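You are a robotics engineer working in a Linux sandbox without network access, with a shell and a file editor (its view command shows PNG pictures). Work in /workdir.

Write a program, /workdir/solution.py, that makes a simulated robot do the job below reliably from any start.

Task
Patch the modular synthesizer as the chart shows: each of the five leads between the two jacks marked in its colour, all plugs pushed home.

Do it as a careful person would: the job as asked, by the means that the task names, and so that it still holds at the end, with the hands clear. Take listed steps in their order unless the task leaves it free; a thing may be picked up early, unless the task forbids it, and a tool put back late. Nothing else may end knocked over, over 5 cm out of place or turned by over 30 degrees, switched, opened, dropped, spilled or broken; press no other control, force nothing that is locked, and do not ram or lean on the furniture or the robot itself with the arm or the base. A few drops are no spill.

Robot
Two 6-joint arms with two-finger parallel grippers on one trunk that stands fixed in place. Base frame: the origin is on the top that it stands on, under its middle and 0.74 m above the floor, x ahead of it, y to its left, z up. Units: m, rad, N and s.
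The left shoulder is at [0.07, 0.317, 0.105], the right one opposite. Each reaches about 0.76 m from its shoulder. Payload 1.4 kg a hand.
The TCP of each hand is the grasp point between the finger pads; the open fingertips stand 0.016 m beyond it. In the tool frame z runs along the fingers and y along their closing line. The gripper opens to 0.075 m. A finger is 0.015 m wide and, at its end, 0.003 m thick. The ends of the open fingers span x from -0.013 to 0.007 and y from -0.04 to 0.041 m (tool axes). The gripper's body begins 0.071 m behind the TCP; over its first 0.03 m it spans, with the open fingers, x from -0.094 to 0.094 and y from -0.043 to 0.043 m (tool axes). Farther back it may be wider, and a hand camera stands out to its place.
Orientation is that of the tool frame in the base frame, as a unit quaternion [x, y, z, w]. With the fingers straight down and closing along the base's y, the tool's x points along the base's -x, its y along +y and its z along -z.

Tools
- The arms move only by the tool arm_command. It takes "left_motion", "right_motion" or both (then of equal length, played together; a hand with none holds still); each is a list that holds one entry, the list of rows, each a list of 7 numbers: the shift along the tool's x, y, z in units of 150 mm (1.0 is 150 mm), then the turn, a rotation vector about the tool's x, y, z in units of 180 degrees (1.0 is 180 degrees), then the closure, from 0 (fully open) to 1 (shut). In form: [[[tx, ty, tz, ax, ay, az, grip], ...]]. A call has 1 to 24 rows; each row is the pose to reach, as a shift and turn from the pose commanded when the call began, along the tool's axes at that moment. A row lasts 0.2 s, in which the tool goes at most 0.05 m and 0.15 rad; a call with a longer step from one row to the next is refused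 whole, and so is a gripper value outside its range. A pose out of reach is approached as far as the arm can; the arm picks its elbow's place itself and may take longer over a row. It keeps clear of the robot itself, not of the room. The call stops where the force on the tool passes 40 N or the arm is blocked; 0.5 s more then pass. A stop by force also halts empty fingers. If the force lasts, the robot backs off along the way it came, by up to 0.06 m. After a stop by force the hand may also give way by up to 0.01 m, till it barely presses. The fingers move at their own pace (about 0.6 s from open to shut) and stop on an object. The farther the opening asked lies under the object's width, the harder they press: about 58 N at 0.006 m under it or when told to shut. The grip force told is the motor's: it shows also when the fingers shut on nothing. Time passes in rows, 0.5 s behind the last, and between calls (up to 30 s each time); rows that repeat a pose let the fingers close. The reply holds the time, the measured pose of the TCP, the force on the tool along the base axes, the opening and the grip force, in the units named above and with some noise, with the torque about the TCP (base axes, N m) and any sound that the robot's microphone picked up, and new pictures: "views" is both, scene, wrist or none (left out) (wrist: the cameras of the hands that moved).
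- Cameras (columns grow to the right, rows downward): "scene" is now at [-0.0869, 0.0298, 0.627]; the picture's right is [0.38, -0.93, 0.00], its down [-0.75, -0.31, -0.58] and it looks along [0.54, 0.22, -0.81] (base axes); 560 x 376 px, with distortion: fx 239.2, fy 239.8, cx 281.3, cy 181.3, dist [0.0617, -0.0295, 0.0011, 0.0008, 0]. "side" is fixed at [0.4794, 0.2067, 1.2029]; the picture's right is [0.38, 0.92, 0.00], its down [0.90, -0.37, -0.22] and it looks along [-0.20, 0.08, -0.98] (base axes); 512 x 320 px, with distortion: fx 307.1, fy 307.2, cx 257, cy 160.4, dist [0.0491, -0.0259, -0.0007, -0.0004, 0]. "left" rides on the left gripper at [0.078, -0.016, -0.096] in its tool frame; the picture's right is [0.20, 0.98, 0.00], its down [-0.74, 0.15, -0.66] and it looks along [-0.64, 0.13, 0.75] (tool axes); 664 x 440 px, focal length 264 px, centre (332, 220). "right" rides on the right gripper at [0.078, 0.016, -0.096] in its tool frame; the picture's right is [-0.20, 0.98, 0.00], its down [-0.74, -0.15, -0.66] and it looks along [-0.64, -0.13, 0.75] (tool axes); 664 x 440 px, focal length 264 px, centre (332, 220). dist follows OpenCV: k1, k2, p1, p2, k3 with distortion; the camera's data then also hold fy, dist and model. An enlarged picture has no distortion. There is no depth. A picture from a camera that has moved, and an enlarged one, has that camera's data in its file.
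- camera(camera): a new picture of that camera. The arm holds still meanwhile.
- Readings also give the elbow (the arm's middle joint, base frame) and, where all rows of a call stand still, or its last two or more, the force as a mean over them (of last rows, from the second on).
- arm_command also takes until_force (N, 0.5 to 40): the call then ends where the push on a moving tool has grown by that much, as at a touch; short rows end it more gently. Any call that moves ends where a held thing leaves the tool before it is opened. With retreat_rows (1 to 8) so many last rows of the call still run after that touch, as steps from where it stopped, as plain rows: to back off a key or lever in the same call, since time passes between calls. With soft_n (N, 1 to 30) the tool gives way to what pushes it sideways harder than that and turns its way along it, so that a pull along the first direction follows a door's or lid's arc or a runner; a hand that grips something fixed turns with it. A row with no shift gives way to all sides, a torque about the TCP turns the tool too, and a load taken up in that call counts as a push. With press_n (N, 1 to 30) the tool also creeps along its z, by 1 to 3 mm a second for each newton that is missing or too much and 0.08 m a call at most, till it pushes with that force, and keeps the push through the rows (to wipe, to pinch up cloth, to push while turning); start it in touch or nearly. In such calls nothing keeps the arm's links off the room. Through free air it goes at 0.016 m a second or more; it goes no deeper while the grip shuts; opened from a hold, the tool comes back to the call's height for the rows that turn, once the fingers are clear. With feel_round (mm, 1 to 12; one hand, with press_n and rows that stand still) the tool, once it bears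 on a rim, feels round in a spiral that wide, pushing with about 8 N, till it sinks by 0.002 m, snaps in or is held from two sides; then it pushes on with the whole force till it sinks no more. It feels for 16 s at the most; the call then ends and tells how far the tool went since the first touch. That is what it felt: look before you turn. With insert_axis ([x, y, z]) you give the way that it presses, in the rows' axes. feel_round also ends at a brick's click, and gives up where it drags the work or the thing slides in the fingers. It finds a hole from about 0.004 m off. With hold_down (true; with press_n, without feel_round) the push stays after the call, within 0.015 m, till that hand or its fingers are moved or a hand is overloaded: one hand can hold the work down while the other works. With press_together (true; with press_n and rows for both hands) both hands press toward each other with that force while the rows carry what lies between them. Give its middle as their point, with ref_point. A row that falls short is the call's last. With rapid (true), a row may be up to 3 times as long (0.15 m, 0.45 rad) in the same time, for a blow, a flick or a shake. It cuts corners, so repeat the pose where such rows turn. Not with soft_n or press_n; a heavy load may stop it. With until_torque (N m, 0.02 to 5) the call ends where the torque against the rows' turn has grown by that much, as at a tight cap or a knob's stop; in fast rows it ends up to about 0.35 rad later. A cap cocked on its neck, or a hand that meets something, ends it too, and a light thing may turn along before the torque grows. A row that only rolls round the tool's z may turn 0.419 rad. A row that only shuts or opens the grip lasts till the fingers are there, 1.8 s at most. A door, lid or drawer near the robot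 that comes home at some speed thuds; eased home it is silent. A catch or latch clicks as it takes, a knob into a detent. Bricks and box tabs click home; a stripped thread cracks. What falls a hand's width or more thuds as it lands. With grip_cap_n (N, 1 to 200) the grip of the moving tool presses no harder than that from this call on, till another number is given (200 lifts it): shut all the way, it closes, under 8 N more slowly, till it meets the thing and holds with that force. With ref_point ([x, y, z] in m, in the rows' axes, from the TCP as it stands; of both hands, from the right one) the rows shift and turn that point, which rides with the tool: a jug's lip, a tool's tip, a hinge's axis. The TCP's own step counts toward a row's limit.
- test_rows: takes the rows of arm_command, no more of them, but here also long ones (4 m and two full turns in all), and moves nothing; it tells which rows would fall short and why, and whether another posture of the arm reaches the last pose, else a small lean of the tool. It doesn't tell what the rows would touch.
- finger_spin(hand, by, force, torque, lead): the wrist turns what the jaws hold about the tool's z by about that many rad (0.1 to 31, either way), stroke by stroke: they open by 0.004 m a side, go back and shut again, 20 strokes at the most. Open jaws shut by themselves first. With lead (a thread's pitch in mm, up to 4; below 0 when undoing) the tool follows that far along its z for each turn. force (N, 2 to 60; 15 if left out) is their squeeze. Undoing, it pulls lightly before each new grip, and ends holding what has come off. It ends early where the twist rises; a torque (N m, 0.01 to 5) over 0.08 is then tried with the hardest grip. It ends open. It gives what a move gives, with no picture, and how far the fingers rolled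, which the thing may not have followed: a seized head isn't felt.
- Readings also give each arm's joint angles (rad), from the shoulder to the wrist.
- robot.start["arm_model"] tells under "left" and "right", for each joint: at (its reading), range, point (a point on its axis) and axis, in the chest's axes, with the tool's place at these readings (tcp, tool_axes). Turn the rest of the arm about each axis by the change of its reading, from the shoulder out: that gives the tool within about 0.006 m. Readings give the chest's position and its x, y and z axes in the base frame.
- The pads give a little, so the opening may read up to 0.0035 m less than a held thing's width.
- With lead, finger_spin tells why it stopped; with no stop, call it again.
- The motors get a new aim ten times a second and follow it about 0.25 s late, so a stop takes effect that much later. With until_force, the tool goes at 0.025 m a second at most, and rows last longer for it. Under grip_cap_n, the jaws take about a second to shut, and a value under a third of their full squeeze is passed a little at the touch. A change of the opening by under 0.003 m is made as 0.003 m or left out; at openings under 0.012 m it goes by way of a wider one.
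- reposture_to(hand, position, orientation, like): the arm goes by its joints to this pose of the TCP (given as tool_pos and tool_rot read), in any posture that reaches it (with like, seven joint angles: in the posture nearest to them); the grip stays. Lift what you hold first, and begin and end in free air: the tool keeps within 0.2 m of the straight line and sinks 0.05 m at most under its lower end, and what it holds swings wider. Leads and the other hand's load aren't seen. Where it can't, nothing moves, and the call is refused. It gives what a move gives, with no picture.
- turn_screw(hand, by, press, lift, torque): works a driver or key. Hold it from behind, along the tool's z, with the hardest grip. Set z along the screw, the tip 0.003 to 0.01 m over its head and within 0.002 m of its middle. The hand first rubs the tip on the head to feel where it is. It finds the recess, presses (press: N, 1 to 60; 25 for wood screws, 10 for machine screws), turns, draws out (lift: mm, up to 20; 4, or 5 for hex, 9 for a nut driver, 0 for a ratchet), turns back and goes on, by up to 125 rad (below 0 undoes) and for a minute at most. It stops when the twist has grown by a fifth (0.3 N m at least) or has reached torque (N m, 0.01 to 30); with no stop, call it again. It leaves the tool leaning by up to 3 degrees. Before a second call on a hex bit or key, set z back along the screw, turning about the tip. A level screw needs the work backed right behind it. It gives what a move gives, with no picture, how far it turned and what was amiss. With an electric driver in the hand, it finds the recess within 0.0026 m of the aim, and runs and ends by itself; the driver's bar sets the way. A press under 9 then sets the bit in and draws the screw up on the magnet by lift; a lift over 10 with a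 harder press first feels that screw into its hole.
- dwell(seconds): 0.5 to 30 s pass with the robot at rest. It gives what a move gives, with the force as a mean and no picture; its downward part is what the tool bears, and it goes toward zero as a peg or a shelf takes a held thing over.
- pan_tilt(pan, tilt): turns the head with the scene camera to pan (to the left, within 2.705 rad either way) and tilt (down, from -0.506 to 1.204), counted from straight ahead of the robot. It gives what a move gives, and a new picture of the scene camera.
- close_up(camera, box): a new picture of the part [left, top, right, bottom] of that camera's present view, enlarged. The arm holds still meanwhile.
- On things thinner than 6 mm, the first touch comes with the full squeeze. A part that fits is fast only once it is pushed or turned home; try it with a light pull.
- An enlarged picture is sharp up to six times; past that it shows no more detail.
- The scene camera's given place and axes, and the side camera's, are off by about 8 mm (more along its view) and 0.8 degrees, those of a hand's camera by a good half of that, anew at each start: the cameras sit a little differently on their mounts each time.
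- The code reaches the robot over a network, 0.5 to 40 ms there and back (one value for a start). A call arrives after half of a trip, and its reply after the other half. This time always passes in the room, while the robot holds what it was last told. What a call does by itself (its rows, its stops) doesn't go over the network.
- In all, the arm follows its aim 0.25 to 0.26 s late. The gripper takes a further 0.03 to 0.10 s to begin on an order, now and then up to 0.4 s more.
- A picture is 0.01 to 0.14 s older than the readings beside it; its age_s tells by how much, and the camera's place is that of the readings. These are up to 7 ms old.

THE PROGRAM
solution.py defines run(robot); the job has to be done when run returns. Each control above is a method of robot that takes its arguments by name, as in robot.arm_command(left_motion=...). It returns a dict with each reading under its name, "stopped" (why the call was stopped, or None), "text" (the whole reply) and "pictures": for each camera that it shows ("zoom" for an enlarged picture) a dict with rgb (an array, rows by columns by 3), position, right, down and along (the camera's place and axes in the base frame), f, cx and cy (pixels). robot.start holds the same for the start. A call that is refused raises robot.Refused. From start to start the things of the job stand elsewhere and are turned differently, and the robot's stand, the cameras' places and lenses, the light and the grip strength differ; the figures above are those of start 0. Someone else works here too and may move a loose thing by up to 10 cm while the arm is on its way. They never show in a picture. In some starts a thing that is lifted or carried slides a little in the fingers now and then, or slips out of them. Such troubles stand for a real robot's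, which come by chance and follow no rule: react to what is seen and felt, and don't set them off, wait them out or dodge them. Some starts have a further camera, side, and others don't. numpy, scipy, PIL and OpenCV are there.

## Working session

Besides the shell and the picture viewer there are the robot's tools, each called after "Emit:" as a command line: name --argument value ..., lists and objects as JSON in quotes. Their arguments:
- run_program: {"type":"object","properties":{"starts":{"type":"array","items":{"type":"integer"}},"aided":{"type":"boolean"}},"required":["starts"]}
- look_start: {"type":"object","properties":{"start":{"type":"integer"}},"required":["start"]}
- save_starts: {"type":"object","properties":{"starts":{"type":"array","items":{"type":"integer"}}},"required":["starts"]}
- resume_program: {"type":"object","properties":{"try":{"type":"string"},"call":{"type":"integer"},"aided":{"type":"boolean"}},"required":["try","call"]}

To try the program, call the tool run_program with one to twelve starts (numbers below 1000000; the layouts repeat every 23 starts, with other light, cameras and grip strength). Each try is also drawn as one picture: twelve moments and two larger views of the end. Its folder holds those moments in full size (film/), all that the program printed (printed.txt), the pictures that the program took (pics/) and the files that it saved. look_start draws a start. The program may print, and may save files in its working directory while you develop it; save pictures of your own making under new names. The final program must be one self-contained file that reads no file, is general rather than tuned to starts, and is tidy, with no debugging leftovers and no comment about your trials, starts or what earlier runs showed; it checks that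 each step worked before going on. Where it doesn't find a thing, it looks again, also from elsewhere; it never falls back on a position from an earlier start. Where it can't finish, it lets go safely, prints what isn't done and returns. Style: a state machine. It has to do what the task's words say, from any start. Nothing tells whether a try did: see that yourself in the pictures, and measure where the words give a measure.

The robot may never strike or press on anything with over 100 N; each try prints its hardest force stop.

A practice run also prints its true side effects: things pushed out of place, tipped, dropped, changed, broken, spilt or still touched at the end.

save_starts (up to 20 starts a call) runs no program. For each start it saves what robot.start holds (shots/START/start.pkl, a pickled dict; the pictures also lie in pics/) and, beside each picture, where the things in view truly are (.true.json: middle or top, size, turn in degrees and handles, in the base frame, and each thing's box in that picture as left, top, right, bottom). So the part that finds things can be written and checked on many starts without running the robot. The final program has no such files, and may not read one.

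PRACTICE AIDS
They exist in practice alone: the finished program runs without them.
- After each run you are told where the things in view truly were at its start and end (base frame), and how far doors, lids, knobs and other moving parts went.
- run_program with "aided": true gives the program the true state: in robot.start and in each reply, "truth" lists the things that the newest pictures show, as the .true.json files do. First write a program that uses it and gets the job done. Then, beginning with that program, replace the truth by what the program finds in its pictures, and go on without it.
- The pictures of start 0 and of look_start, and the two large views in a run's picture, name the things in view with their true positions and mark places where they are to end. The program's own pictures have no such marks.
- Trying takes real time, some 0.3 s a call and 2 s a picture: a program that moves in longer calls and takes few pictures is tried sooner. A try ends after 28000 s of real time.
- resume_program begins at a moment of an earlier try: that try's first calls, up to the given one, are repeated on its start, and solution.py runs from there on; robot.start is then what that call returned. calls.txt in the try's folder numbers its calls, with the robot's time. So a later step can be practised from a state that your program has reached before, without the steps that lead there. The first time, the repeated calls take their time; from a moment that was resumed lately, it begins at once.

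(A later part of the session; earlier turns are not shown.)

```bash
cd /workdir; cat src/g_plan.py
```

```text
# ------------------------------------------------------------------ choosing grips and places

WORK_OPENING, REGRIP_OPENING, HOVER, LOW = 0.033, 0.024, 0.065, 0.022
MOST_PITCH, LAST_SLANT, MOST_TIPPED = np.radians([104, 14, 13])
ENTRY_DEPTH, ENTRY_FORCE, FULL_FORCE, MOST_FORCE, CORD_FORCE = 0.012, 9.0, 30.0, 37.0, 12.0
# Ways from the top of a seated plug in which its cord may be drawn out.
HAUL_WAYS = np.array([heading(way) * np.cos(rise) + UP * np.sin(rise)
                      for way in np.radians(np.arange(0, 360, 15)) for rise in np.radians([12, 25, 40])])


def tightness(gap):
    """The cost of coming near to things."""
    return 40 * np.maximum(0.015 - gap, 0)


def shunning(rots, shunned):
    """The cost of orientations that are like those which did not work."""
    return 0.5 * sum(turn_between(rots, R) < 0.4 for R in shunned)


def backed(pose, distance):
    """The pose drawn back along the fingers."""
    return pose.shifted(-distance * pose.R[:, 2])


class Grip:
    """How the hand of `arm` takes a plug, `at` a distance behind its tip; `gaps` are those to the two open pads.

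    With `to_insert`, the plug is to be swung along the fingers and put in; otherwise it is only to be moved.
    """

    def __init__(self, arm, plug, at, gaps, to_insert, pose=None):
        self.arm, self.plug, self.at, self.gaps, self.to_insert, self.pose = arm, plug, at, gaps, to_insert, pose
        self.point, self.radius = plug.point(at), RADIUS_AT[at]
        self.opening = 2 * self.radius + sum(gaps)

    def afloat(self, room):
        """Whether the lead hangs so high there that the fingers need not go down to what is under it."""
        return self.point[2] - room.level_at(self.point) > (0.022 if abs(self.plug.axis[2]) > 0.35 else 0.04)

    def places(self, room, rots):
        """For each orientation, the tool's place with the lead between the pads and, unless it is afloat, the fingertips down."""
        places = self.point - rots @ (PINCH + [0, (self.gaps[0] - self.gaps[1]) / 2, 0])
        if self.afloat(room):
            return places + 0.004 * rots[:, :, 2]
        corners = [(FINGER_END[k] + [0, self.radius + 0.001, 0]) * [1, side, 1] for k in range(3) for side in (-1, 1)]
        sunk = max(room.level_at(self.point), self.point[2] - 0.011) - places[:, 2] - (rots[:, 2] @ np.transpose(corners)).min(axis=1)
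        return places - (sunk / np.maximum(-rots[:, 2, 2], 0.5))[:, None] * rots[:, :, 2]

    def renewed(self, room, plug):
        """The same grip on the plug as it is seen now."""
        grip = Grip(self.arm, plug, self.at, self.gaps, self.to_insert)
        grip.pose = Pose(grip.places(room, self.pose.R[None])[0], self.pose.R)
        return grip

    def is_near(self, other):
        return self.arm is other.arm and turn_between(self.pose.R, other.pose.R) < 0.6 \
            and np.linalg.norm(self.pose.p - other.pose.p) < 0.06

    def litter_cost(self, litter, rots):
        """The cost of other leads' parts that lie under the fingers or between them."""
        x, y = (rots[:, :, k] @ (litter - self.point).T for k in (0, 1))
        low, high = self.radius + np.array(self.gaps) + 0.004
        return np.minimum(0.06 * np.sum((np.abs(x) < 0.012) & (y > -low) & (y < high), axis=1), 4.0)


def pad_gaps(at):
    """The ways to open the fingers round a part of a lead, each with its cost: wide, narrow, or close on one side."""
    wide = WORK_OPENING / 2 - RADIUS_AT[at]
    return [((wide, wide), 0.0), ((0.005, 0.005), 0.4), ((0.0015, 0.009), 0.7), ((0.009, 0.0015), 0.7)]


def hover_pose(arm, pose):
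    """From where a grip's pose is approached: back along the fingers, tipped as far as the reach demands."""
    return arm.kin.eased(backed(pose, HOVER)) or backed(pose, LOW)


def grip_room(room, arm, pose, opening):
    """The least gap on the way down to a grip's pose."""
    if arm.kin.slack(pose) < 0.04 or arm.kin.slack(backed(pose, LOW)) < 0.02:
        return -1.0
    gap = room.clearance(arm, pose, opening, touching=True)
    if gap < 0:
        return gap
    return min(gap, *(room.clearance(arm, *stage, touching=True) for stage in
                      ((pose, 0.004), (backed(pose, LOW), opening), (hover_pose(arm, pose), opening))))


GRIP_ROTS = np.array([exp_rot(heading(facing) * roll) @ hand_rot(facing, lean)
                      for facing in np.radians(np.arange(0, 360, 8)) for lean in np.radians(np.arange(-40, 31, 8))
                      for roll in np.radians(np.arange(-32, 33, 8))])


def best_grip(room, grip, forwards=0.0, present=None, shunned=(), litter=(), limit=np.inf):
    """The cost and tool pose of the best way to make a grip, if there is one that costs less than `limit`.

    `forwards` is the cost of having the tip of a plug to insert on the camera's side. The hand's orientation
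    stays near the `present` one and away from those `shunned`, and the fingers keep off the `litter`.
    """
    arm, axis = grip.arm, grip.plug.axis
    rots = exp_rot(UP * bearing(axis)) @ GRIP_ROTS
    x, y, z = (axis @ rots).T
    skew, pitch, roll = np.abs(np.arcsin(np.clip(y, -1, 1))), np.arctan2(x, z), np.abs(np.arcsin(rots[:, 2, 1]))
    end_on = np.abs(rots @ unit(backed(Pose(PINCH, np.eye(3)), -2 * LOW).p - arm.mount.p) @ axis)
    costs = 1.0 * skew + 2.5 * skew ** 2 + (0.4 if grip.afloat(room) else 1.0) * (1.2 * roll + 2 * roll ** 2) \
        + 0.3 * np.abs(np.arcsin(rots[:, 2, 0])) + 12 * np.maximum(end_on - 0.87, 0) + np.where(skew > 0.55, np.inf, 0)
    if grip.to_insert:
        costs += 0.6 * np.maximum(np.abs(pitch) - 1.25, 0) + 0.2 * (pitch < -0.2) + forwards * (pitch > 0.4) \
            + np.where(np.abs(pitch) > MOST_PITCH, np.inf, 0)
    if present is not None:
        costs += 0.3 * turn_between(rots, present)
    costs += shunning(rots, shunned)
    rots, costs = rots[costs < limit], costs[costs < limit]
    if len(litter):
        costs += grip.litter_cost(litter, rots)
    places, (spheres, radii) = grip.places(room, rots), hand_spheres(arm, Pose(0 * UP, np.eye(3)), grip.opening)
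    points = places[:, None] + np.swapaxes(rots @ spheres.T, 1, 2)
    gaps = (np.minimum(room.distance(points), room.case_distance(points) + BRUSH * (radii < 0.006)) - radii)
    gaps = gaps[:, 8 * bool(room.level_at(grip.point)):].min(axis=1)
    bounds, best = costs + np.where(gaps > 0, tightness(gaps), np.inf), (limit, None)
    for k in np.argsort(bounds):
        if bounds[k] >= best[0]:
            break
        pose = Pose(places[k], rots[k])
        gap = grip_room(room, arm, pose, grip.opening)
        if gap > 0:
            best = cheapest([best, (costs[k] + tightness(gap) + 2 * max(0.12 - arm.kin.slack(backed(pose, LOW)), 0), pose)])
    return best


def cord_grip(arm, point, way, gaps):
    """A grip on a cord that runs along `way` through a point."""
    return Grip(arm, Plug(None, point + (CORD_AT - BARREL_MIDDLE) * way, way), CORD_AT, gaps, False)


def haul_path(room, grip, top, goal):
    """Poses that carry a gripped cord high over the `top` of its plug to a goal; None if there is no room.

    The hand does not turn, which would wind the cord round a finger.
    """
    arm, reach = grip.arm, np.linalg.norm(goal - top)

    def pose(point, height):
        R = hand_rot(np.clip(arm.kin.facing(grip.pose), *(arm.kin.outward(point) + np.radians([72, 288]))))
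        return arm.kin.eased(Pose(point * [1, 1, 0] + height * UP - R @ PINCH, R))

    corners = [grip.pose, backed(grip.pose, 0.01), pose(grip.point, max(grip.point[2] + 0.01, 0.13))]
    for point in np.linspace(grip.point, goal, 4)[1:-1]:
        corners.append(pose(point, top[2] + np.clip(reach ** 2 - np.sum((point - top)[:2] ** 2), 0.03 ** 2, 0.09 ** 2) ** 0.5))
    corners.append(pose(goal, goal[2]))
    path = all(corners) and arm.kin.sweep(corners)
    return path if path and min(room.clearance(arm, stage, 0.004, touching=True) for stage in path) > 0 else None


def haul_reach(k):
    """How far from its plug the k-th point of a traced cord can be carried without pulling at it."""
    return 0.85 * k * CORD_STEP - 0.018


def laying_goals(place, cord, k):
    """Where to carry the k-th point of a cord to lay its loop over towards a place, as a list of (cost, goal)."""
    way = place - cord[0]
    return [(8 * (CORD_LENGTH - k * CORD_STEP), cord[0] + unit(way) * min(haul_reach(k), np.linalg.norm(way)))]


def dragging_goals(room, place, cord, k):
    """Where to carry the k-th point of a cord to drag its loose plug to a place on the table, as a list of (cost, goal)."""
    goals, tip = cord[0] + haul_reach(k) * HAUL_WAYS, cord[-1] + PLUG_LENGTH * unit(cord[-1] - cord[-4])
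    offsets, rest = (tip - goals) * [1, 1, 0], (len(cord) - 1 - k) * CORD_STEP + PLUG_LENGTH
    spans = np.minimum(np.linalg.norm(offsets, axis=1), np.sqrt(np.maximum(rest ** 2 - goals[:, 2] ** 2, 0)))
    tips = goals * [1, 1, 0] + unit(offsets) * spans[:, None]
    costs = 15 * np.linalg.norm(tips - place, axis=1) + 25 * np.maximum(0.03 - room.case_distance(tips), 0) \
        + 30 * np.maximum(0.07 - np.linalg.norm((tips - tip)[:, :2], axis=1), 0) + 4 * rest
    return [(costs[n], goals[n]) for n in np.argsort(costs)[:6]]


def best_haul(room, arm, cords, aims, shunned):
    """The best grip on a traced cord, off the `shunned` points, and the path on which to carry it.

    For each jack whose cord may be taken, `aims` holds the function that gives the goals for a point of that cord.
    """
    points, options = np.concatenate([np.linspace(cord[:-1], cord[1:], 6).reshape(-1, 3) for cord in cords.values()]), []
    for jack, (gaps, narrow) in product(aims, pad_gaps(CORD_AT)[:2]):
        for k in range(9, min(len(cords[jack]) - 2, int(0.8 * CORD_LENGTH / CORD_STEP)), 2):
            extra = narrow + 0.8 * sum(np.linalg.norm(cords[jack][k] - point) < 0.025 for point in shunned)
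            options.append(([(cost + extra, goal) for cost, goal in aims[jack](cords[jack], k)], cords[jack], k, gaps))
    best = (np.inf, None, None)
    for goals, cord, k, gaps in sorted(options, key=lambda option: option[0][0][0]):
        if goals[0][0] >= best[0]:
            break
        grip = cord_grip(arm, cord[k], unit(cord[k + 2] - cord[k - 2]), gaps)
        own = np.linalg.norm(points[:, None] - cord[k - 5:k + 6], axis=2).min(axis=1) < 0.006
        litter = points[~own & (points[:, 2] > cord[k, 2] - 0.015)]
        effort, grip.pose = best_grip(room, grip, litter=litter, limit=best[0] - goals[0][0])
        for cost, goal in goals:
            path = grip.pose and cost + effort < best[0] and haul_path(room, grip, cord[0], goal)
            if path:
                best = cheapest([best, (cost + effort + abs(unit(path[-1].into(cord[0]))[1]), grip, path)])
    return best[1:]


def best_drop(room, arm, held, cord, clutter, outwards):
    """The tool pose that lays a held plug on the table, at a free place that the left hand reaches with ease.

    With `outwards`, the plug points away from that arm, whose hand can then take it with the cord on the camera's side.
    """
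    left, now = room.arms[0], held.moved(arm.pose)
    places, rots = [], []
    for x in np.arange(-0.06, 0.13, 0.02):
        for y in np.outer([-1, 1], CASE_Y + np.arange(0.06, 0.19, 0.02)).ravel():
            place = room.panel.out([x, y, -PANEL_Z])
            cost = 1.5 * np.linalg.norm(place - now.middle) + 2 * (abs(y) - CASE_Y) \
                + 8 * max(abs(left.kin.radius(place) - 0.31) - 0.05, 0)
            cost += 20 * cord.fixed * max(np.linalg.norm(place - cord.end) - 0.7 * CORD_LENGTH, 0)
            if len(clutter):
                cost += 20 * max(0.055 - np.linalg.norm(clutter - place, axis=1).min(), 0)
            places.append((cost, place))
    for facing in bearing(arm.pose.R[:, 0]) + np.radians(np.arange(0, 360, 15)):
        for lean in np.radians(np.arange(-40, 31, 10)):
            R = hand_rot(facing, lean)
            rots.append((0.35 * turn_between(R, arm.pose.R) + 1.5 * abs((R @ held.axis)[2]), R))
    costs = np.add.outer([cost for cost, _ in places], [cost for cost, _ in rots])
    pointing = np.array([bearing(R @ held.axis) for _, R in rots])
    for row, (_, place) in zip(costs, places):
        row += 0.6 * cord.fixed * np.abs(wrap(pointing - bearing(place - cord.end))) \
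            + 3 * outwards * np.maximum(np.abs(wrap(pointing - left.kin.outward(place))) - 1.5, 0)
    best = (np.inf, None)
    for i, j in zip(*np.unravel_index(np.argsort(costs, axis=None)[:6000], costs.shape)):
        if costs[i, j] >= best[0]:
            break
        R = rots[j][1]
        drop = Pose(places[i][1] - R @ held.middle, R)
        lowest = min(drop.out([held.tip, held.point(PLUG_LENGTH)])[:, 2].min() - 0.003, -BARREL_RADIUS,
                     drop.out(FINGER_END)[:, 2].min() - 0.001)
        drop = drop.shifted(-UP * lowest)
        gap = grip_room(room, arm, drop, WORK_OPENING) - BRUSH
        if gap > 0.003:
            ends = drop.out([held.tip, held.point(PLUG_LENGTH + 0.02)])
            cost = costs[i, j] + 30 * max(0.012 - gap, 0) + 30 * max(0.025 - room.case_distance(ends).min(), 0) \
                + 20 * cord.moved(drop).strain(held)
            best = cheapest([best, (cost, drop)])
    return best[1]


def lookout(room, arm, spot, earlier):
    """A pose with a clear view of the table round a spot, from elsewhere than the `earlier` eyes."""
    around = spot * [1, 1, 0] + grid(*[np.linspace(-0.08, 0.08, 7)] * 2).reshape(-1, 3)
    around = around[room.case_distance(around) > 0.005]
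    sight, options = arm.mount.R @ unit([0, -0.2, 1]), []
    for facing, lean, distance in product(np.radians(np.arange(0, 360, 15)), np.radians(np.arange(-36, 37, 12)), (0.26, 0.33)):
        R = hand_rot(facing, lean)
        eye = spot - distance * R @ sight
        pose = Pose(eye - R @ arm.mount.p, R)
        cost = 2 * (1 + (R @ sight)[2]) + distance + 0.5 * np.linalg.norm(pose.p - arm.aim.p) \
            + 0.1 * abs(arm.kin.facing(pose) - arm.kin.facing(arm.aim)) + 5 * max(0.12 - pose.p[2], 0) \
            + sum(8 * max(0.12 - np.linalg.norm(eye - other), 0) for other in earlier)
        options.append((cost + 3 * (1 - room.in_sight(eye, around, 0).sum() / max(len(around), 1)), pose))
    for _, pose in sorted(options, key=lambda option: option[0]):
        if arm.kin.slack(pose) > 0.1 and room.clearance(arm, pose, arm.jaws) > 0.025 \
                and room.cord_distance(hand_spheres(arm, pose, arm.jaws)[0]).min() > 0.01:
            return pose
    return None


class Pivot:
    """A swing of a lightly held plug about its tip, which bears on a side of the case, till it is nearly upright.

    The hand pushes along `push`. Slants of the plug and leans of the fingers are counted towards it.
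    """

    def __init__(self, held, wanted, spot, push, first_lean, sign=None):
        self.pinch, self.push = pinch_on(held), push
        self.length = np.linalg.norm(held.tip - self.pinch)
        self.spot = spot + UP * np.clip(0.082 - self.length, 0.031, 0.042)
        self.sign = sign or np.sign(pitch_in_hand(held) - wanted)
        self.leans = first_lean, LAST_SLANT - self.sign * wanted
        self.slant = self.sign * pitch_in_hand(held) + first_lean

    def pose(self, share, beyond=0.0):
        """The tool pose after a share of the swing, pushed on by `beyond`."""
        slant = np.interp(share, [0, 0.8], [max(self.slant, LAST_SLANT), LAST_SLANT])
        R = hand_rot(bearing(self.sign * self.push), self.sign * np.interp(share, [0.4, 1], self.leans))
        pinch = self.spot + self.length * (UP * np.cos(slant) - self.push * np.sin(slant))
        return Pose(pinch + beyond * self.push - R @ self.pinch, R)


def best_pivot(room, arm, held, cord, wanted, clutter, shunned):
    """The best way to swing a held plug to the pitch `wanted`, off the `shunned` spots; None if there is no room for it."""
    faces = [([x, side * (CASE_Y + 0.003)], [0, -side], 2 * abs(x - 0.04)) for side in (-1, 1) for x in np.arange(-0.04, 0.11, 0.02)]
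    faces += [([CASE_X[0] - 0.003, y], [1, 0], 0.8 - 0.5 * cord.fixed) for y in np.outer([-1, 1], [0.10, 0.12, 0.135]).ravel()]
    options = []
    for (place, inwards, cost), skew, lean in product(faces, np.radians(np.arange(-36, 37, 9)), np.radians(np.arange(-30, 21, 10))):
        pivot = Pivot(held, wanted, room.panel.out([*place, -PANEL_Z]), exp_rot(UP * skew) @ room.panel.R @ [*inwards, 0], lean)
        start = pivot.pose(0, -0.022)
        trailing = cord.moved(start)
        if LAST_SLANT < pivot.slant < 1.5 and trailing.strain(held) < 0.025:
            cost += 1.2 * max(pivot.slant - 0.95, 0) + 0.5 * abs(lean - pivot.leans[1]) + 0.5 * abs(skew) + skew ** 2 \
                + 2 * np.linalg.norm(start.p - arm.pose.p) + 25 * trailing.strain(held) + 0.15 * max(abs(trailing.winding) - np.pi, 0)
            cost += 0.5 * sum(np.linalg.norm((spot - pivot.spot)[:2]) < 0.03 for spot in shunned) \
                + 1.2 * room.overhang(arm, pivot.pose(1))
            cost += 0.6 * np.any(np.linalg.norm((clutter - pivot.spot + 0.02 * pivot.push)[:, :2], axis=1) < 0.03)
            options.append((cost, pivot))
    best = (np.inf, None)
    for cost, pivot in sorted(options, key=lambda option: option[0]):
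        if cost >= best[0]:
            break
        slack = min(arm.kin.slack(pivot.pose(*at)) for at in ((0, -0.022), (0, 0.015), (1, 0.02), (1, -0.03)))
        if slack > 0.03:
            gap = min(room.clearance(arm, pivot.pose(*at), 0.014) + extra
                      for *at, extra in ((0, -0.022, 0), (0, 0, 0), (0.4, 0, 0.004), (1, 0, 0.008)))
            if gap > 0:
                best = cheapest([best, (cost + 60 * max(0.014 - gap, 0) + 3 * max(0.1 - slack, 0), pivot)])
    return best[1]


def upright_pose(panel, held, R, jack, height):
    """The tool pose nearest to `R` that holds the plug square to the panel, its tip at a height over a jack."""
    R = least_rot(R @ held.axis, -panel.R[:, 2]) @ R
    return Pose(panel.out(jack_place(jack) + UP * height) - R @ held.tip, R)


def entry_pose(arm, panel, held, R, jack, height):
    """The upright pose, tipped about the plug's tip as little as the reach demands, and by what angle."""
    pose = upright_pose(panel, held, R, jack, height)
    tip, hinge = pose.out(held.tip), np.cross(heading(arm.kin.outward(pose.out(arm.kin.wrist))), UP)
    for angle in np.radians(sorted(np.arange(-7, 36), key=abs)):
        R = exp_rot(hinge * angle) @ pose.R
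        if arm.kin.slack(Pose(tip - R @ held.tip, R)) > 0.02:
            return Pose(tip - R @ held.tip, R), abs(angle)
    return pose, np.inf


def pressing_pose(arm, panel, held, R, jack, depth, force):
    """The command that pushes the held plug straight down a jack, in which it is `depth` deep."""
    return arm.kin.loaded(upright_pose(panel, held, R, jack, -depth), held.middle, -force * panel.R[:, 2])


def press_holds(room, arm, panel, colour, facings, jack):
    """Ways to hold a plug that stands in a jack for pressing it home, as (cost, plug in the hand, orientation).

    `panel` is where the arm reckons the panel to be.
    """
    holds = []
    for facing, pitch in product(facings, np.radians(np.arange(-24, 25, 4))):
        hold = plug_in_hand(colour, pitch, PINCH + [0.001, 0, 0], PINCH_AT + 0.002)
        pose = upright_pose(panel, hold, hand_rot(facing, -pitch), jack, -SHAFT_LENGTH)
        gap = room.as_seen(panel).clearance(arm, pose, REGRIP_OPENING, ignore=jack, reach=-0.1)
        if gap > 0:
            slack = min(arm.kin.slack(pressing_pose(arm, panel, hold, pose.R, jack, SHAFT_LENGTH, FULL_FORCE)),
                        arm.kin.slack(pose.shifted((SHAFT_LENGTH - ENTRY_DEPTH) * UP)) + 0.05)
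            cost = 0.8 * abs(pitch) + 60 * max(0.01 - gap, 0) + 6 * max(0.15 - slack, 0) + 20 * max(0.02 - slack, 0)
            holds.append((cost, hold, pose.R))
    return holds


def best_stance(room, arm, panel, held, cord, jack):
    """The cost and orientation of the hand's best stance for putting the held plug into a jack of the panel."""
    options = []
    for facing in arm.kin.outward(room.jack_point(jack)) + np.radians(np.arange(75, 286, 7)):
        R = hand_rot(facing, -pitch_in_hand(held))
        (above, tipped), (entered, bent) = (entry_pose(arm, panel, held, R, jack, h) for h in (0.004, -ENTRY_DEPTH))
        gap = min(room.as_seen(panel).clearance(arm, pose, REGRIP_OPENING) for pose in (above, entered))
        if gap > 0 and max(tipped, bent) < MOST_TIPPED:
            slack = arm.kin.slack(arm.kin.loaded(entered, held.middle, -ENTRY_FORCE * UP))
            cost = 60 * max(0.012 - gap, 0) + 4 * max(0.12 - slack, 0) + 3 * tipped + 8 * bent
            trailing = cord.moved(above)
            options.append((cost + 0.15 * abs(trailing.winding) + 25 * trailing.strain(held), facing, R))
    best = (np.inf, None)
    for cost, facing, R in sorted(options, key=lambda option: option[0])[:10]:
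        holds = press_holds(room, arm, panel, held.colour, [facing], jack) if cost < best[0] else []
        if holds:
            best = cheapest([best, (cost + cheapest(holds)[0], R)])
    return best
```

```bash
cd /workdir; cat src/e_arm.py src/f_room.py
```

```text
# ------------------------------------------------------------------ the arms

FULL_OPENING = 0.075
# The joints' stiffness in N m/rad, and by what share the links bend beyond what the joints read.
JOINT_STIFFNESS, UNREAD_FLEX = np.array([80.0, 80.0, 80.0, 10.0, 10.0, 10.0]), 0.3
# The spheres (x, y, z, radius) round the left hand that the robot keeps off its own arm.
GUARD_SPHERES = np.array([(0.0744, -0.0194, -0.1431, 0.0572), (-0.029, 0.0, -0.0484, 0.0859)])
# Changes that may bring a pose within reach, the least first: a tilt and a shift outwards, and a twist.
EASINGS = sorted(product(np.radians(np.arange(0, 61, 3)), np.arange(0, 0.07, 0.01), (0.0, -0.15, 0.15)),
                 key=lambda change: change[0] + 12 * change[1] + 4 * abs(change[2]))


class Hitch(Exception):
    """A step did not work out."""


class Snag(Hitch):
    """Something holds back the hand of the arm that is given."""


class Kinematics:
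    """Closed-form kinematics of one arm, from the model that the robot gives."""

    def __init__(self, start, side):
        model, used = start["arm_model"][side], [0, 1, 3, 4, 5, 6]
        chest = Pose(start["chest position"], np.transpose(start["chest axes"]))
        self.level = np.array([0, 0, np.pi / 2, 0, np.pi / 2, 0])
        self.range = np.array(model["range"])[used]
        chain, points, axes = chest, [], []
        for k, angle in zip(used, self.level):
            point, axis = np.array(model["point"][k]), unit(model["axis"][k])
            points.append(chain.out(point))
            axes.append(chain.R @ axis)
            R = exp_rot(axis * (angle - model["at"][k]))
            chain = chain * Pose(point - R @ point, R)
        tool = chain * Pose(model["tcp"], Rotation.from_matrix(np.transpose(model["tool_axes"])).as_matrix())
        wrist = np.array([points[4][0], points[4][1], points[5][2]])
        self.base, self.wrist, self.tool_R = points[0] * [1, 1, 0], tool.into(wrist), tool.R
        self.shoulder = (points[1] - self.base)[[0, 2]]
        self.upper, self.fore = (points[2] - points[1])[[0, 2]], (points[3] - points[2])[[0, 2]]
        self.link = wrist[0] - points[3][0]
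        self.signs = np.sign([axes[0][2], 1, 1, 1, axes[4][2], axes[5][0]])
        self.guard = GUARD_SPHERES * [1, 1 if side == "left" else -1, 1, 1]

    def outward(self, point):
        return bearing(np.asarray(point) - self.base)

    def facing(self, pose):
        """The bearing of the hand's camera side, counted without a jump over the wrist's whole range."""
        outward = self.outward(pose.out(self.wrist))
        return outward + (bearing(pose.R[:, 0]) - outward) % (2 * np.pi)

    def radius(self, point):
        return float(np.hypot(*(point - self.base)[:2]))

    def joints(self, pose):
        """The joint angles for a tool pose, limits not applied; the arm is stretched towards one that is too far."""
        wrist = pose.out(self.wrist) - self.base
        turn = bearing(wrist)
        c, s = np.cos(turn), np.sin(turn)
        R = np.array([[c, s, 0], [-s, c, 0], [0, 0, 1]]) @ pose.R @ self.tool_R.T
        pitch, yaw = np.arctan2(-R[2, 0], R[0, 0]), np.arcsin(np.clip(R[1, 0], -1, 1))
        roll = np.arctan2(-R[1, 2], R[1, 1])
        reach = np.array([np.hypot(*wrist[:2]), wrist[2]]) - self.shoulder \
            - self.link * np.array([np.cos(pitch), -np.sin(pitch)])
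        a, b = np.hypot(*self.upper), np.hypot(*self.fore)
        d = np.clip(np.hypot(*reach), abs(a - b) + 0.001, a + b - 0.001)
        reach = d * unit(reach)
        upper = np.arctan2(reach[0], reach[1]) - np.arccos((a * a + d * d - b * b) / (2 * a * d))
        rest = reach - a * np.array([np.sin(upper), np.cos(upper)])
        fore = np.arctan2(rest[0], rest[1]) - np.arctan2(*self.fore)
        upper -= np.arctan2(*self.upper)
        return self.level + self.signs * [turn, upper, fore - upper, pitch - fore, yaw, roll]

    def links(self, q):
        """The places of shoulder, elbow, the forearm's end and the wrist at these joint angles."""
        turn, *bends = (self.signs * (q - self.level))[:4]
        points = [self.shoulder]
        for (x, z), angle in zip((self.upper, self.fore, (self.link, 0.0)), np.cumsum(bends)):
            c, s = np.cos(angle), np.sin(angle)
            points.append(points[-1] + [c * x + s * z, c * z - s * x])
        return self.base + np.array(points) @ [heading(turn), UP]

    def tool(self, q):
        a = self.signs * (q - self.level)
        R = Rotation.from_euler("ZYZ", [a[0], a[1:4].sum(), a[4]]).as_matrix() @ exp_rot([a[5], 0, 0]) @ self.tool_R
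        return Pose(self.links(q)[-1] - R @ self.wrist, R)

    def sweep(self, corners):
        """Poses a few centimetres apart that lead through the corners, by even turns of the joints."""
        joints, path = [self.joints(pose) for pose in corners], []
        for a, b in zip(joints, joints[1:]):
            n = int(np.abs((b - a) * [3, 3, 3, 2, 2, 1]).max() / 0.2) + 1
            path += [self.tool(a + (b - a) * k / n) for k in range(1, n + 1)]
        return path[:-1] + corners[-1:]

    def slack(self, pose):
        """How far a pose is within reach: rad to a joint's limit, or tenths of a metre to the arm's own body."""
        q = self.joints(pose)
        slack = min((q - self.range[:, 0]).min(), (self.range[:, 1] - q).min())
        if slack < -0.2:
            return float(slack)
        centres, (shoulder, elbow, _, wrist) = pose.out(self.guard[:, :3]), self.links(q)
        if np.linalg.norm(wrist - pose.out(self.wrist)) > 1e-4:
            return -1.0
        gaps = np.minimum(rod_distance(centres, self.base, self.base + 0.075 * UP) - 0.05,
                          rod_distance(centres, shoulder, elbow) - 0.0202) - self.guard[:, 3]
        return float(min(slack, 10 * gaps.min()))

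    def eased(self, pose, slack=0.05):
        """The pose, changed as little as it takes to reach it; None if nothing helps."""
        out = heading(self.outward(pose.out(self.wrist)))
        for tilt, shift, twist in EASINGS:
            eased = Pose(pose.p + shift * out, exp_rot(np.cross(out, UP) * tilt) @ pose.R @ exp_rot(UP * twist))
            if self.slack(eased) > slack:
                return eased
        return None

    def loaded(self, pose, point, force):
        """The command under which the soft joints keep the tool at `pose` while its `point` pushes with `force`."""
        q = self.joints(pose)
        torque = np.array([(self.tool(q + dq).out(point) - pose.out(point)) @ force for dq in 1e-5 * np.eye(6)]) / 1e-5
        return self.tool(q + (1 + UNREAD_FLEX) * torque / JOINT_STIFFNESS)


class Arm:
    """One arm with its hand camera.

    `aim` is the commanded tool pose and `pose` the measured one; `snapped` is set when a plug is heard to snap home.
    `mount` is the camera's pose in the tool frame.
    """

    def __init__(self, robot, side):
        self.robot, self.side = robot, side
        self.kin = Kinematics(robot.start, side)
        self.absorb(robot.start)
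        self.aim, self.jaws, self.snapped = self.pose, FULL_OPENING, False
        pictures = robot.start["pictures"]
        self.lens = View((pictures if side in pictures else robot.camera(camera=side)["pictures"])[side])
        self.mount, self.calibrated = self.pose.inverse() * self.lens.pose, False
        self.calibrate(self.lens)

    def calibrate(self, view):
        """Unless it is done, correct the camera's place, and a view's with it, by where that view shows the open fingers."""
        view.pose = self.mount
        offset = None if self.calibrated else fingers_offset(view, self.opening)
        if offset is not None:
            self.mount, self.calibrated = self.mount.shifted(-offset), True
        view.pose = self.pose * self.mount

    def absorb(self, reply):
        side = self.side
        self.reply = reply
        self.pose = Pose(reply[side + "_tool_pos"], Rotation.from_quat(reply[side + "_tool_rot"]).as_matrix())
        self.opening, self.force = reply[side + "_opening"], float(np.linalg.norm(reply[side + "_contact_force"]))

    def motion(self, poses):
        closure = float(np.clip(1 - self.jaws / FULL_OPENING, 0, 1))
        steps = [self.aim.inverse() * pose for pose in poses]
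        return {self.side + "_motion": [[[*map(float, s.p / 0.15), *map(float, log_rot(s.R) / np.pi), closure]
                                         for s in steps]]}

    def reaches(self, poses):
        return "fall short" not in self.robot.test_rows(**self.motion(poses))["text"]

    def follow(self, poses, step=0.025, turn=0.1, hold=0, **options):
        """Go through the poses on straight lines, in rows of at most `step` and `turn`."""
        rows, last = [], self.aim
        for pose in poses:
            shift, twist = pose.p - last.p, log_rot(last.R.T @ pose.R)
            n = max(1, int(np.ceil(max(np.linalg.norm(shift) / step, np.linalg.norm(twist) / turn))))
            rows += [Pose(last.p + shift * k / n, last.R @ exp_rot(twist * k / n)) for k in range(1, n + 1)]
            last = pose
        rows += [last] * hold
        for k in range(0, len(rows), 24):
            self.absorb(self.robot.arm_command(**self.motion(rows[k:k + 24]), **options))
            self.aim, text = rows[k:k + 24][-1], self.reply["text"]
            self.snapped |= "snap" in text
            if "commanded pose is now the measured" in text:
                reason = self.reply["stopped"]
                self.settle()
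                raise Hitch(reason)
            if "out of reach" in text:
                self.settle()
                break

    def settle(self):
        """Command the pose that the arm has, after a call that left its command somewhere else."""
        reply, side, self.aim = self.reply, self.side, self.pose
        with suppress(self.robot.Refused):
            self.absorb(self.robot.reposture_to(hand=side, position=reply[side + "_tool_pos"],
                                                orientation=reply[side + "_tool_rot"], like=reply[side + "_joint angles"]))

    def go(self, pose, **options):
        self.follow([pose], **options)

    def shift(self, delta, **options):
        self.go(self.aim.shifted(delta), **options)

    def corrected(self, target):
        """The command, moved by what the measured pose lacks of the target."""
        lag = self.aim.p - self.pose.p
        return Pose(target.p + unit(lag) * min(np.linalg.norm(lag), 0.012), target.R @ self.pose.R.T @ self.aim.R)

    def lag(self, direction, point=np.zeros(3)):
        """How far a point of the tool trails its command."""
        return float((self.aim.out(point) - self.pose.out(point)) @ direction)

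    def bear(self, rest, point, way, ahead, force):
        """Exert a force along `way` at a point of the tool that is `ahead` of the command `rest`; tells how far it is then."""
        self.go(self.kin.loaded(rest.shifted(way * ahead), point, force * way), step=0.004, turn=0.04)
        return (self.pose.out(point) - rest.out(point)) @ way - UNREAD_FLEX * self.lag(way, point)

    def set_jaws(self, opening, **options):
        self.jaws = opening
        self.go(self.aim, **options)

    def look(self, centre=None, zoom=1.0):
        """A picture of the hand camera, enlarged about a point if one is given."""
        self.lens.pose = self.pose * self.mount
        if centre is None:
            view = View(self.robot.camera(camera=self.side)["pictures"][self.side])
        else:
            view = enlarge(self.robot, self.side, self.lens, centre, zoom)
        view.pose = self.lens.pose
        return view


def enlarge(robot, camera, lens, centre, zoom):
    half = lens.size / (2.0 * zoom)
    middle = np.clip(lens.project(centre), half, lens.size - half)
    box = [float(v) for v in np.r_[middle - half, middle + half]]
    return View(robot.close_up(camera=camera, box=box)["pictures"]["zoom"])


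class Head:
    """The scene camera on its pan and tilt mount."""

    def __init__(self, robot):
        self.robot = robot
        self.lens = View(robot.start["pictures"]["scene"])

    def look(self, centre, radius):
        """An undistorted picture of what lies within `radius` of a point; turns the head if it has to."""
        sight = np.asarray(centre) - self.lens.pose.p
        half = self.lens.f * radius / np.linalg.norm(sight)
        if not self.lens.inside(self.lens.project(centre), min(1.3 * half, 0.4 * self.lens.size[1])):
            tilt = min(np.arctan2(-sight[2], np.hypot(*sight[:2])), 1.2)
            self.lens = View(self.robot.pan_tilt(pan=bearing(sight), tilt=float(tilt))["pictures"]["scene"])
        return enlarge(self.robot, "scene", self.lens, centre, max(self.lens.size[1] / (2 * half), 1.05))


# ------------------------------------------------------------------ keeping clear of things

# The hand as spheres in the tool frame: a finger (x, z, radius) and the body (x, y, z, radius).
FINGER = np.array([(0.004, 0.013, 0.003), (-0.010, 0.013, 0.003), (0.003, -0.003, 0.005), (-0.016, -0.003, 0.005),
                   (0.001, -0.028, 0.009), (-0.030, -0.028, 0.009), (0.000, -0.056, 0.013), (-0.048, -0.054, 0.013),
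                   (-0.082, -0.072, 0.012)])
BODY = np.array([(x, y, -0.094, 0.023) for x in (-0.012, -0.070) for y in (-0.022, 0.022)]
                + [(-0.044, 0, -0.125, 0.042), (-0.044, 0, -0.166, 0.038)])
TABLE = (np.array([-0.08, -0.38]), np.array([0.53, 0.95]))
BENCH = (np.array([0.508, -0.2, -1.0]), np.array([2.0, 2.0, 0.135]))
KNOB_ROW, CORD_ZONE, CORD_LENGTH, BRUSH = 0.078, 0.13, 0.36, 0.005


def hand_spheres(arm, pose, opening):
    """Centres and radii of the spheres that cover a hand; the eight at the fingertips come first."""
    fingers = [(x, side * (opening / 2 + r), z, r) for x, z, r in FINGER for side in (-1, 1)]
    camera = [(*arm.mount.p, 0.017), (*(arm.mount.p + BODY[-2, :3]) / 2, 0.012)]
    spheres = np.r_[fingers, BODY, camera]
    return pose.out(spheres[:, :3]), spheres[:, 3]


class Cord:
    """The cord from a hand at `pose` to the lead's other end, which is `fixed` if that plug is seated.

    `winding` is the angle by which it is wound round the fingers.
    """

    def __init__(self, kin, pose, end, fixed, winding):
        self.kin, self.pose, self.end, self.fixed, self.winding = kin, pose, end, fixed, winding

    def moved(self, pose):
        turn = self.kin.facing(pose) - self.kin.facing(self.pose)
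        orbit = wrap(bearing(self.end - pose.p) - bearing(self.end - self.pose.p))
        return Cord(self.kin, pose, self.end, self.fixed, self.winding + turn - orbit)

    def strain(self, held):
        """By how much the cord is drawn out beyond a safe length."""
        plug = held.moved(self.pose)
        way = self.end - plug.point(PLUG_LENGTH)
        bends = np.arccos(np.clip([-plug.axis @ unit(way), -unit(way)[2]], -1, 1))
        wound = max(abs(self.winding) - 1.0 - 2.1 * abs(held.axis[0]), 0)
        needed = np.linalg.norm(way) + 0.018 * np.sum(bends - np.sin(bends)) + 0.03 * wound
        return self.fixed * max(needed - 0.8 * CORD_LENGTH, 0)


class Room:
    """Where the synthesizer, the chart and the seated plugs are, and how far the arms keep from them."""

    def __init__(self, arms):
        self.arms = arms
        self.panel = self.chart = None
        self.seated = {}

    def as_seen(self, panel):
        """The room, with the synthesizer and the chart moved to where a hand sees the panel."""
        room = copy(self)
        room.panel, room.chart = panel, panel * self.panel.inverse() * self.chart
        return room

    def shift(self, delta):
        self.panel, self.chart = self.panel.shifted(delta), self.chart.shifted(delta)

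    def jack_point(self, jack, height=0.0):
        return self.panel.out(jack_place(jack) + UP * height)

    def free_jacks(self):
        return [jack for jack in JACKS if jack not in self.seated]

    def level_at(self, point):
        """The height of what lies under a point."""
        x, y, _ = self.panel.into(point)
        return PANEL_Z if CASE_X[0] < x < CASE_X[1] and abs(y) < CASE_Y and point[2] > PANEL_Z - 0.008 else 0.0

    def chart_distance(self, points):
        return box_distance(self.chart.into(points), [-0.3, -0.216, -0.2], [0.17, 0.216, 0.006])

    def case_distance(self, points):
        return box_distance(self.panel.into(points), [CASE_X[0], -CASE_Y, -1.0], [CASE_X[1], CASE_Y, 0.002])

    def intrusion(self, plug):
        """How far, and which way, a plug that lies beside the case seems to be inside it."""
        if self.level_at(plug.middle):
            return np.zeros(3)
        ends = np.array([plug.point(SHAFT_LENGTH), plug.point(0.062)])
        normal = unit([(self.case_distance(plug.middle + step) - self.case_distance(plug.middle - step)) * (step[2] == 0)
                       for step in 0.001 * np.eye(3)])
        return -normal * max(BARREL_RADIUS - self.case_distance(ends).min(), 0)

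    def cord_distance(self, points):
        """The distance to the space over the panel that the cords of seated plugs may fill."""
        if not self.seated:
            return np.ones(len(points))
        places = np.array([jack_place(jack) for jack in self.seated])
        low, high = places.min(axis=0) - 0.06, places.max(axis=0) + [0.06, 0.06, CORD_ZONE]
        return box_distance(self.panel.into(points), low, high)

    def overhang(self, arm, pose):
        """How nearly the hand's camera is straight over seated plugs, where their cords rise."""
        offsets = [(self.jack_point(jack) - pose.out(arm.mount.p))[:2] for jack in self.seated]
        return sum(max(1 - np.linalg.norm(offset) / 0.07, 0) for offset in offsets)

    def may_hook(self, arm, pose):
        """Whether the hand's body or camera is so near that the loop of a patched cord could lie over it."""
        points, radii = hand_spheres(arm, pose, 0.0)
        spans = Counter()
        for jack, colour in self.seated.items():
            spans[colour] += np.linalg.norm(points - self.jack_point(jack, 0.045), axis=1)[-8:] - radii[-8:]
        return any(span.min() < CORD_LENGTH + 0.04 for colour, span in spans.items()
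                   if list(self.seated.values()).count(colour) == 2)

    def distance(self, points, ignore=None):
        """The distance to the nearest thing that stands on the table or beside it."""
        distances = [box_distance(points, *BENCH), rod_distance(points, 0 * UP, UP) - 0.04]
        if self.panel is not None:
            local = self.panel.into(points)
            knobs = box_distance(local, [KNOB_ROW - 0.011, -0.135, 0], [KNOB_ROW + 0.011, 0.135, 0.015])
            distances += [knobs, self.chart_distance(points)]
            distances += [rod_distance(local, jack_place(jack), jack_place(jack) + 0.04 * UP) - BARREL_RADIUS
                          for jack in self.seated if jack != ignore]
        return np.min(distances, axis=0)

    def in_sight(self, eye, places, height):
        """Which places lie on the table (height 0) or the panel, with neither chart nor case in front of them."""
        def crosses(frame, low, high):
            a, b = frame.into(eye), frame.into(places)
            share = a[2] / np.where(b[..., 2] == a[2], 1e-9, a[2] - b[..., 2])
            at = (a + share[..., None] * (b - a))[..., :2]
            return (share > 0) & (share < 1.15) & np.all((at > low) & (at < high), axis=-1)

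        on_case = crosses(self.panel, [CASE_X[0], -CASE_Y], [CASE_X[1], CASE_Y])
        if height:
            return on_case
        on_table = np.all((places[..., :2] > TABLE[0]) & (places[..., :2] < TABLE[1]), axis=-1)
        return on_table & ~on_case & ~crosses(self.chart, [-0.13, -0.2], [0.16, 0.2])

    def loose_plugs(self, view, colour, centre, half, known=None):
        """The plugs of a colour that lie about within `half` of `centre`, or near a `known` one; the clearest first."""
        def apart(plug, point):
            return np.linalg.norm(np.cross(point - plug.middle, unit(plug.middle - view.pose.p)))

        plugs = [plug for height in (0.0, PANEL_Z) for plug in
                 lying_plugs(view, colour, centre, half, height, lambda p: self.in_sight(view.pose.p, p, height))]
        if known is not None:
            plugs.append(tracked_plug(view, known, self.level_at(known.middle)))
        standing = [self.jack_point(jack, 0.0175) for jack in self.seated if self.seated[jack] == colour]
        loose = []
        for plug in sorted(plugs, key=lambda p: -p.score):
            if plug.score > 0.45 and self.case_distance(plug.middle) > -0.02 \
                    and all(apart(plug, point) > 0.022 + 0.015 * plug.axis[2] ** 2 for point in standing) \
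                    and all(apart(plug, other.middle) > 0.012 for other in loose):
                loose.append(plug)
        return loose

    def clutter(self, view, colour):
        """Places on the table where a picture shows leads of other colours."""
        places = grid(*(np.arange(low, high, 0.004) for low, high in zip(*TABLE)))
        pixels = view.project(places)
        others = sum(member for other, member in colour_maps(view).items() if other != colour)
        return places[(view.sample(others, pixels) > 0.5) & view.inside(pixels) & self.in_sight(view.pose.p, places, 0)]

    def clearance(self, arm, pose, opening, held=None, touching=False, ignore=None, reach=0.0):
        """The least gap between the arm at this pose and anything else; negative if its slack is less than `reach`.

        `held` is a plug in the tool frame. With `touching`, the fingertips may rest on the table or the panel,
        and brush a side of the case.
        """
        if arm.kin.slack(pose) < reach:
            return -1.0
        _, elbow, fore, wrist = arm.kin.links(arm.kin.joints(pose))
        motor = wrist + 0.072 * unit(np.cross(wrist - fore, np.cross(UP, wrist - arm.kin.base)))
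        points, radii = hand_spheres(arm, pose, opening)
        points, radii = np.r_[points, np.linspace(fore, elbow, 5), [motor]], np.r_[radii, np.full(6, 0.037)]
        if held is not None:
            points = np.r_[points, pose.out([held.tip, held.middle, held.point(PLUG_LENGTH)])]
            radii = np.r_[radii, 0.003, BARREL_RADIUS, 0.003]
        ground = points[:, 2].copy() if self.panel is None else np.minimum(points[:, 2], self.case_distance(points))
        if touching:
            ground[:8] = 1.0 if self.level_at(pose.p) else self.case_distance(points[:8]) + BRUSH
        gaps = [ground, self.distance(points, ignore)]
        for other in self.arms:
            if other is not arm:
                joints = [*other.kin.links(other.kin.joints(other.pose)), other.pose.p]
                gaps += [rod_distance(points, a, b) - 0.08 for a, b in zip(joints, joints[1:])]
        return float((np.min(gaps, axis=0) - radii).min())

    def route(self, arm, goal, held=None, cord=None):
        """Poses that lead from the arm's aim to the goal with the most room, and the least gap on the way."""
        kin, start = arm.kin, arm.kin.eased(arm.aim, 0.0) or arm.pose

        def raised(pose, height, reach):
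            offset = (pose.p - kin.base) * [1, 1, 0]
            p = kin.base + unit(offset) * np.clip(np.linalg.norm(offset), 0.2 * (reach < 1), reach)
            return kin.eased(Pose(p + UP * max(height, pose.p[2]), pose.R), 0.07)

        options = [[]]
        for height in (0.11, 0.16, 0.21, 0.27):
            first, last = raised(start, height, 1.0), raised(goal, height, 1.0)
            options += [[first], [first, last], [first, raised(start, height, 0.27), raised(goal, height, 0.27), last]]
        best = (np.inf, None, -1.0)
        for vias in options:
            if all(via is not None for via in vias):
                path = kin.sweep([start, *vias, goal])
                cost, least, trailing = 0.0, np.inf, cord
                for before, pose in zip([start] + path, path):
                    points, radii = hand_spheres(arm, pose, arm.jaws)
                    swept = np.linalg.norm(points - hand_spheres(arm, before, arm.jaws)[0], axis=1)
                    gap = max(self.clearance(arm, pose, arm.jaws, held), -0.05)
                    among_cords = np.clip(1 - (self.cord_distance(points) - radii) / 0.02, 0, 2)
                    trailing = trailing and trailing.moved(pose)
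                    taut = trailing.strain(held) if trailing else 0.0
                    tight = 600 * max(0.025 - gap, 0) + 8000 * max(0.008 - gap, 0)
                    cost += swept.max() * (1 + tight + 400 * taut) + 6 * (swept * among_cords).max()
                    least = min(least, gap)
                    if cost > best[0]:
                        break
                else:
                    best = (cost, path, least)
        return best[1:]
```

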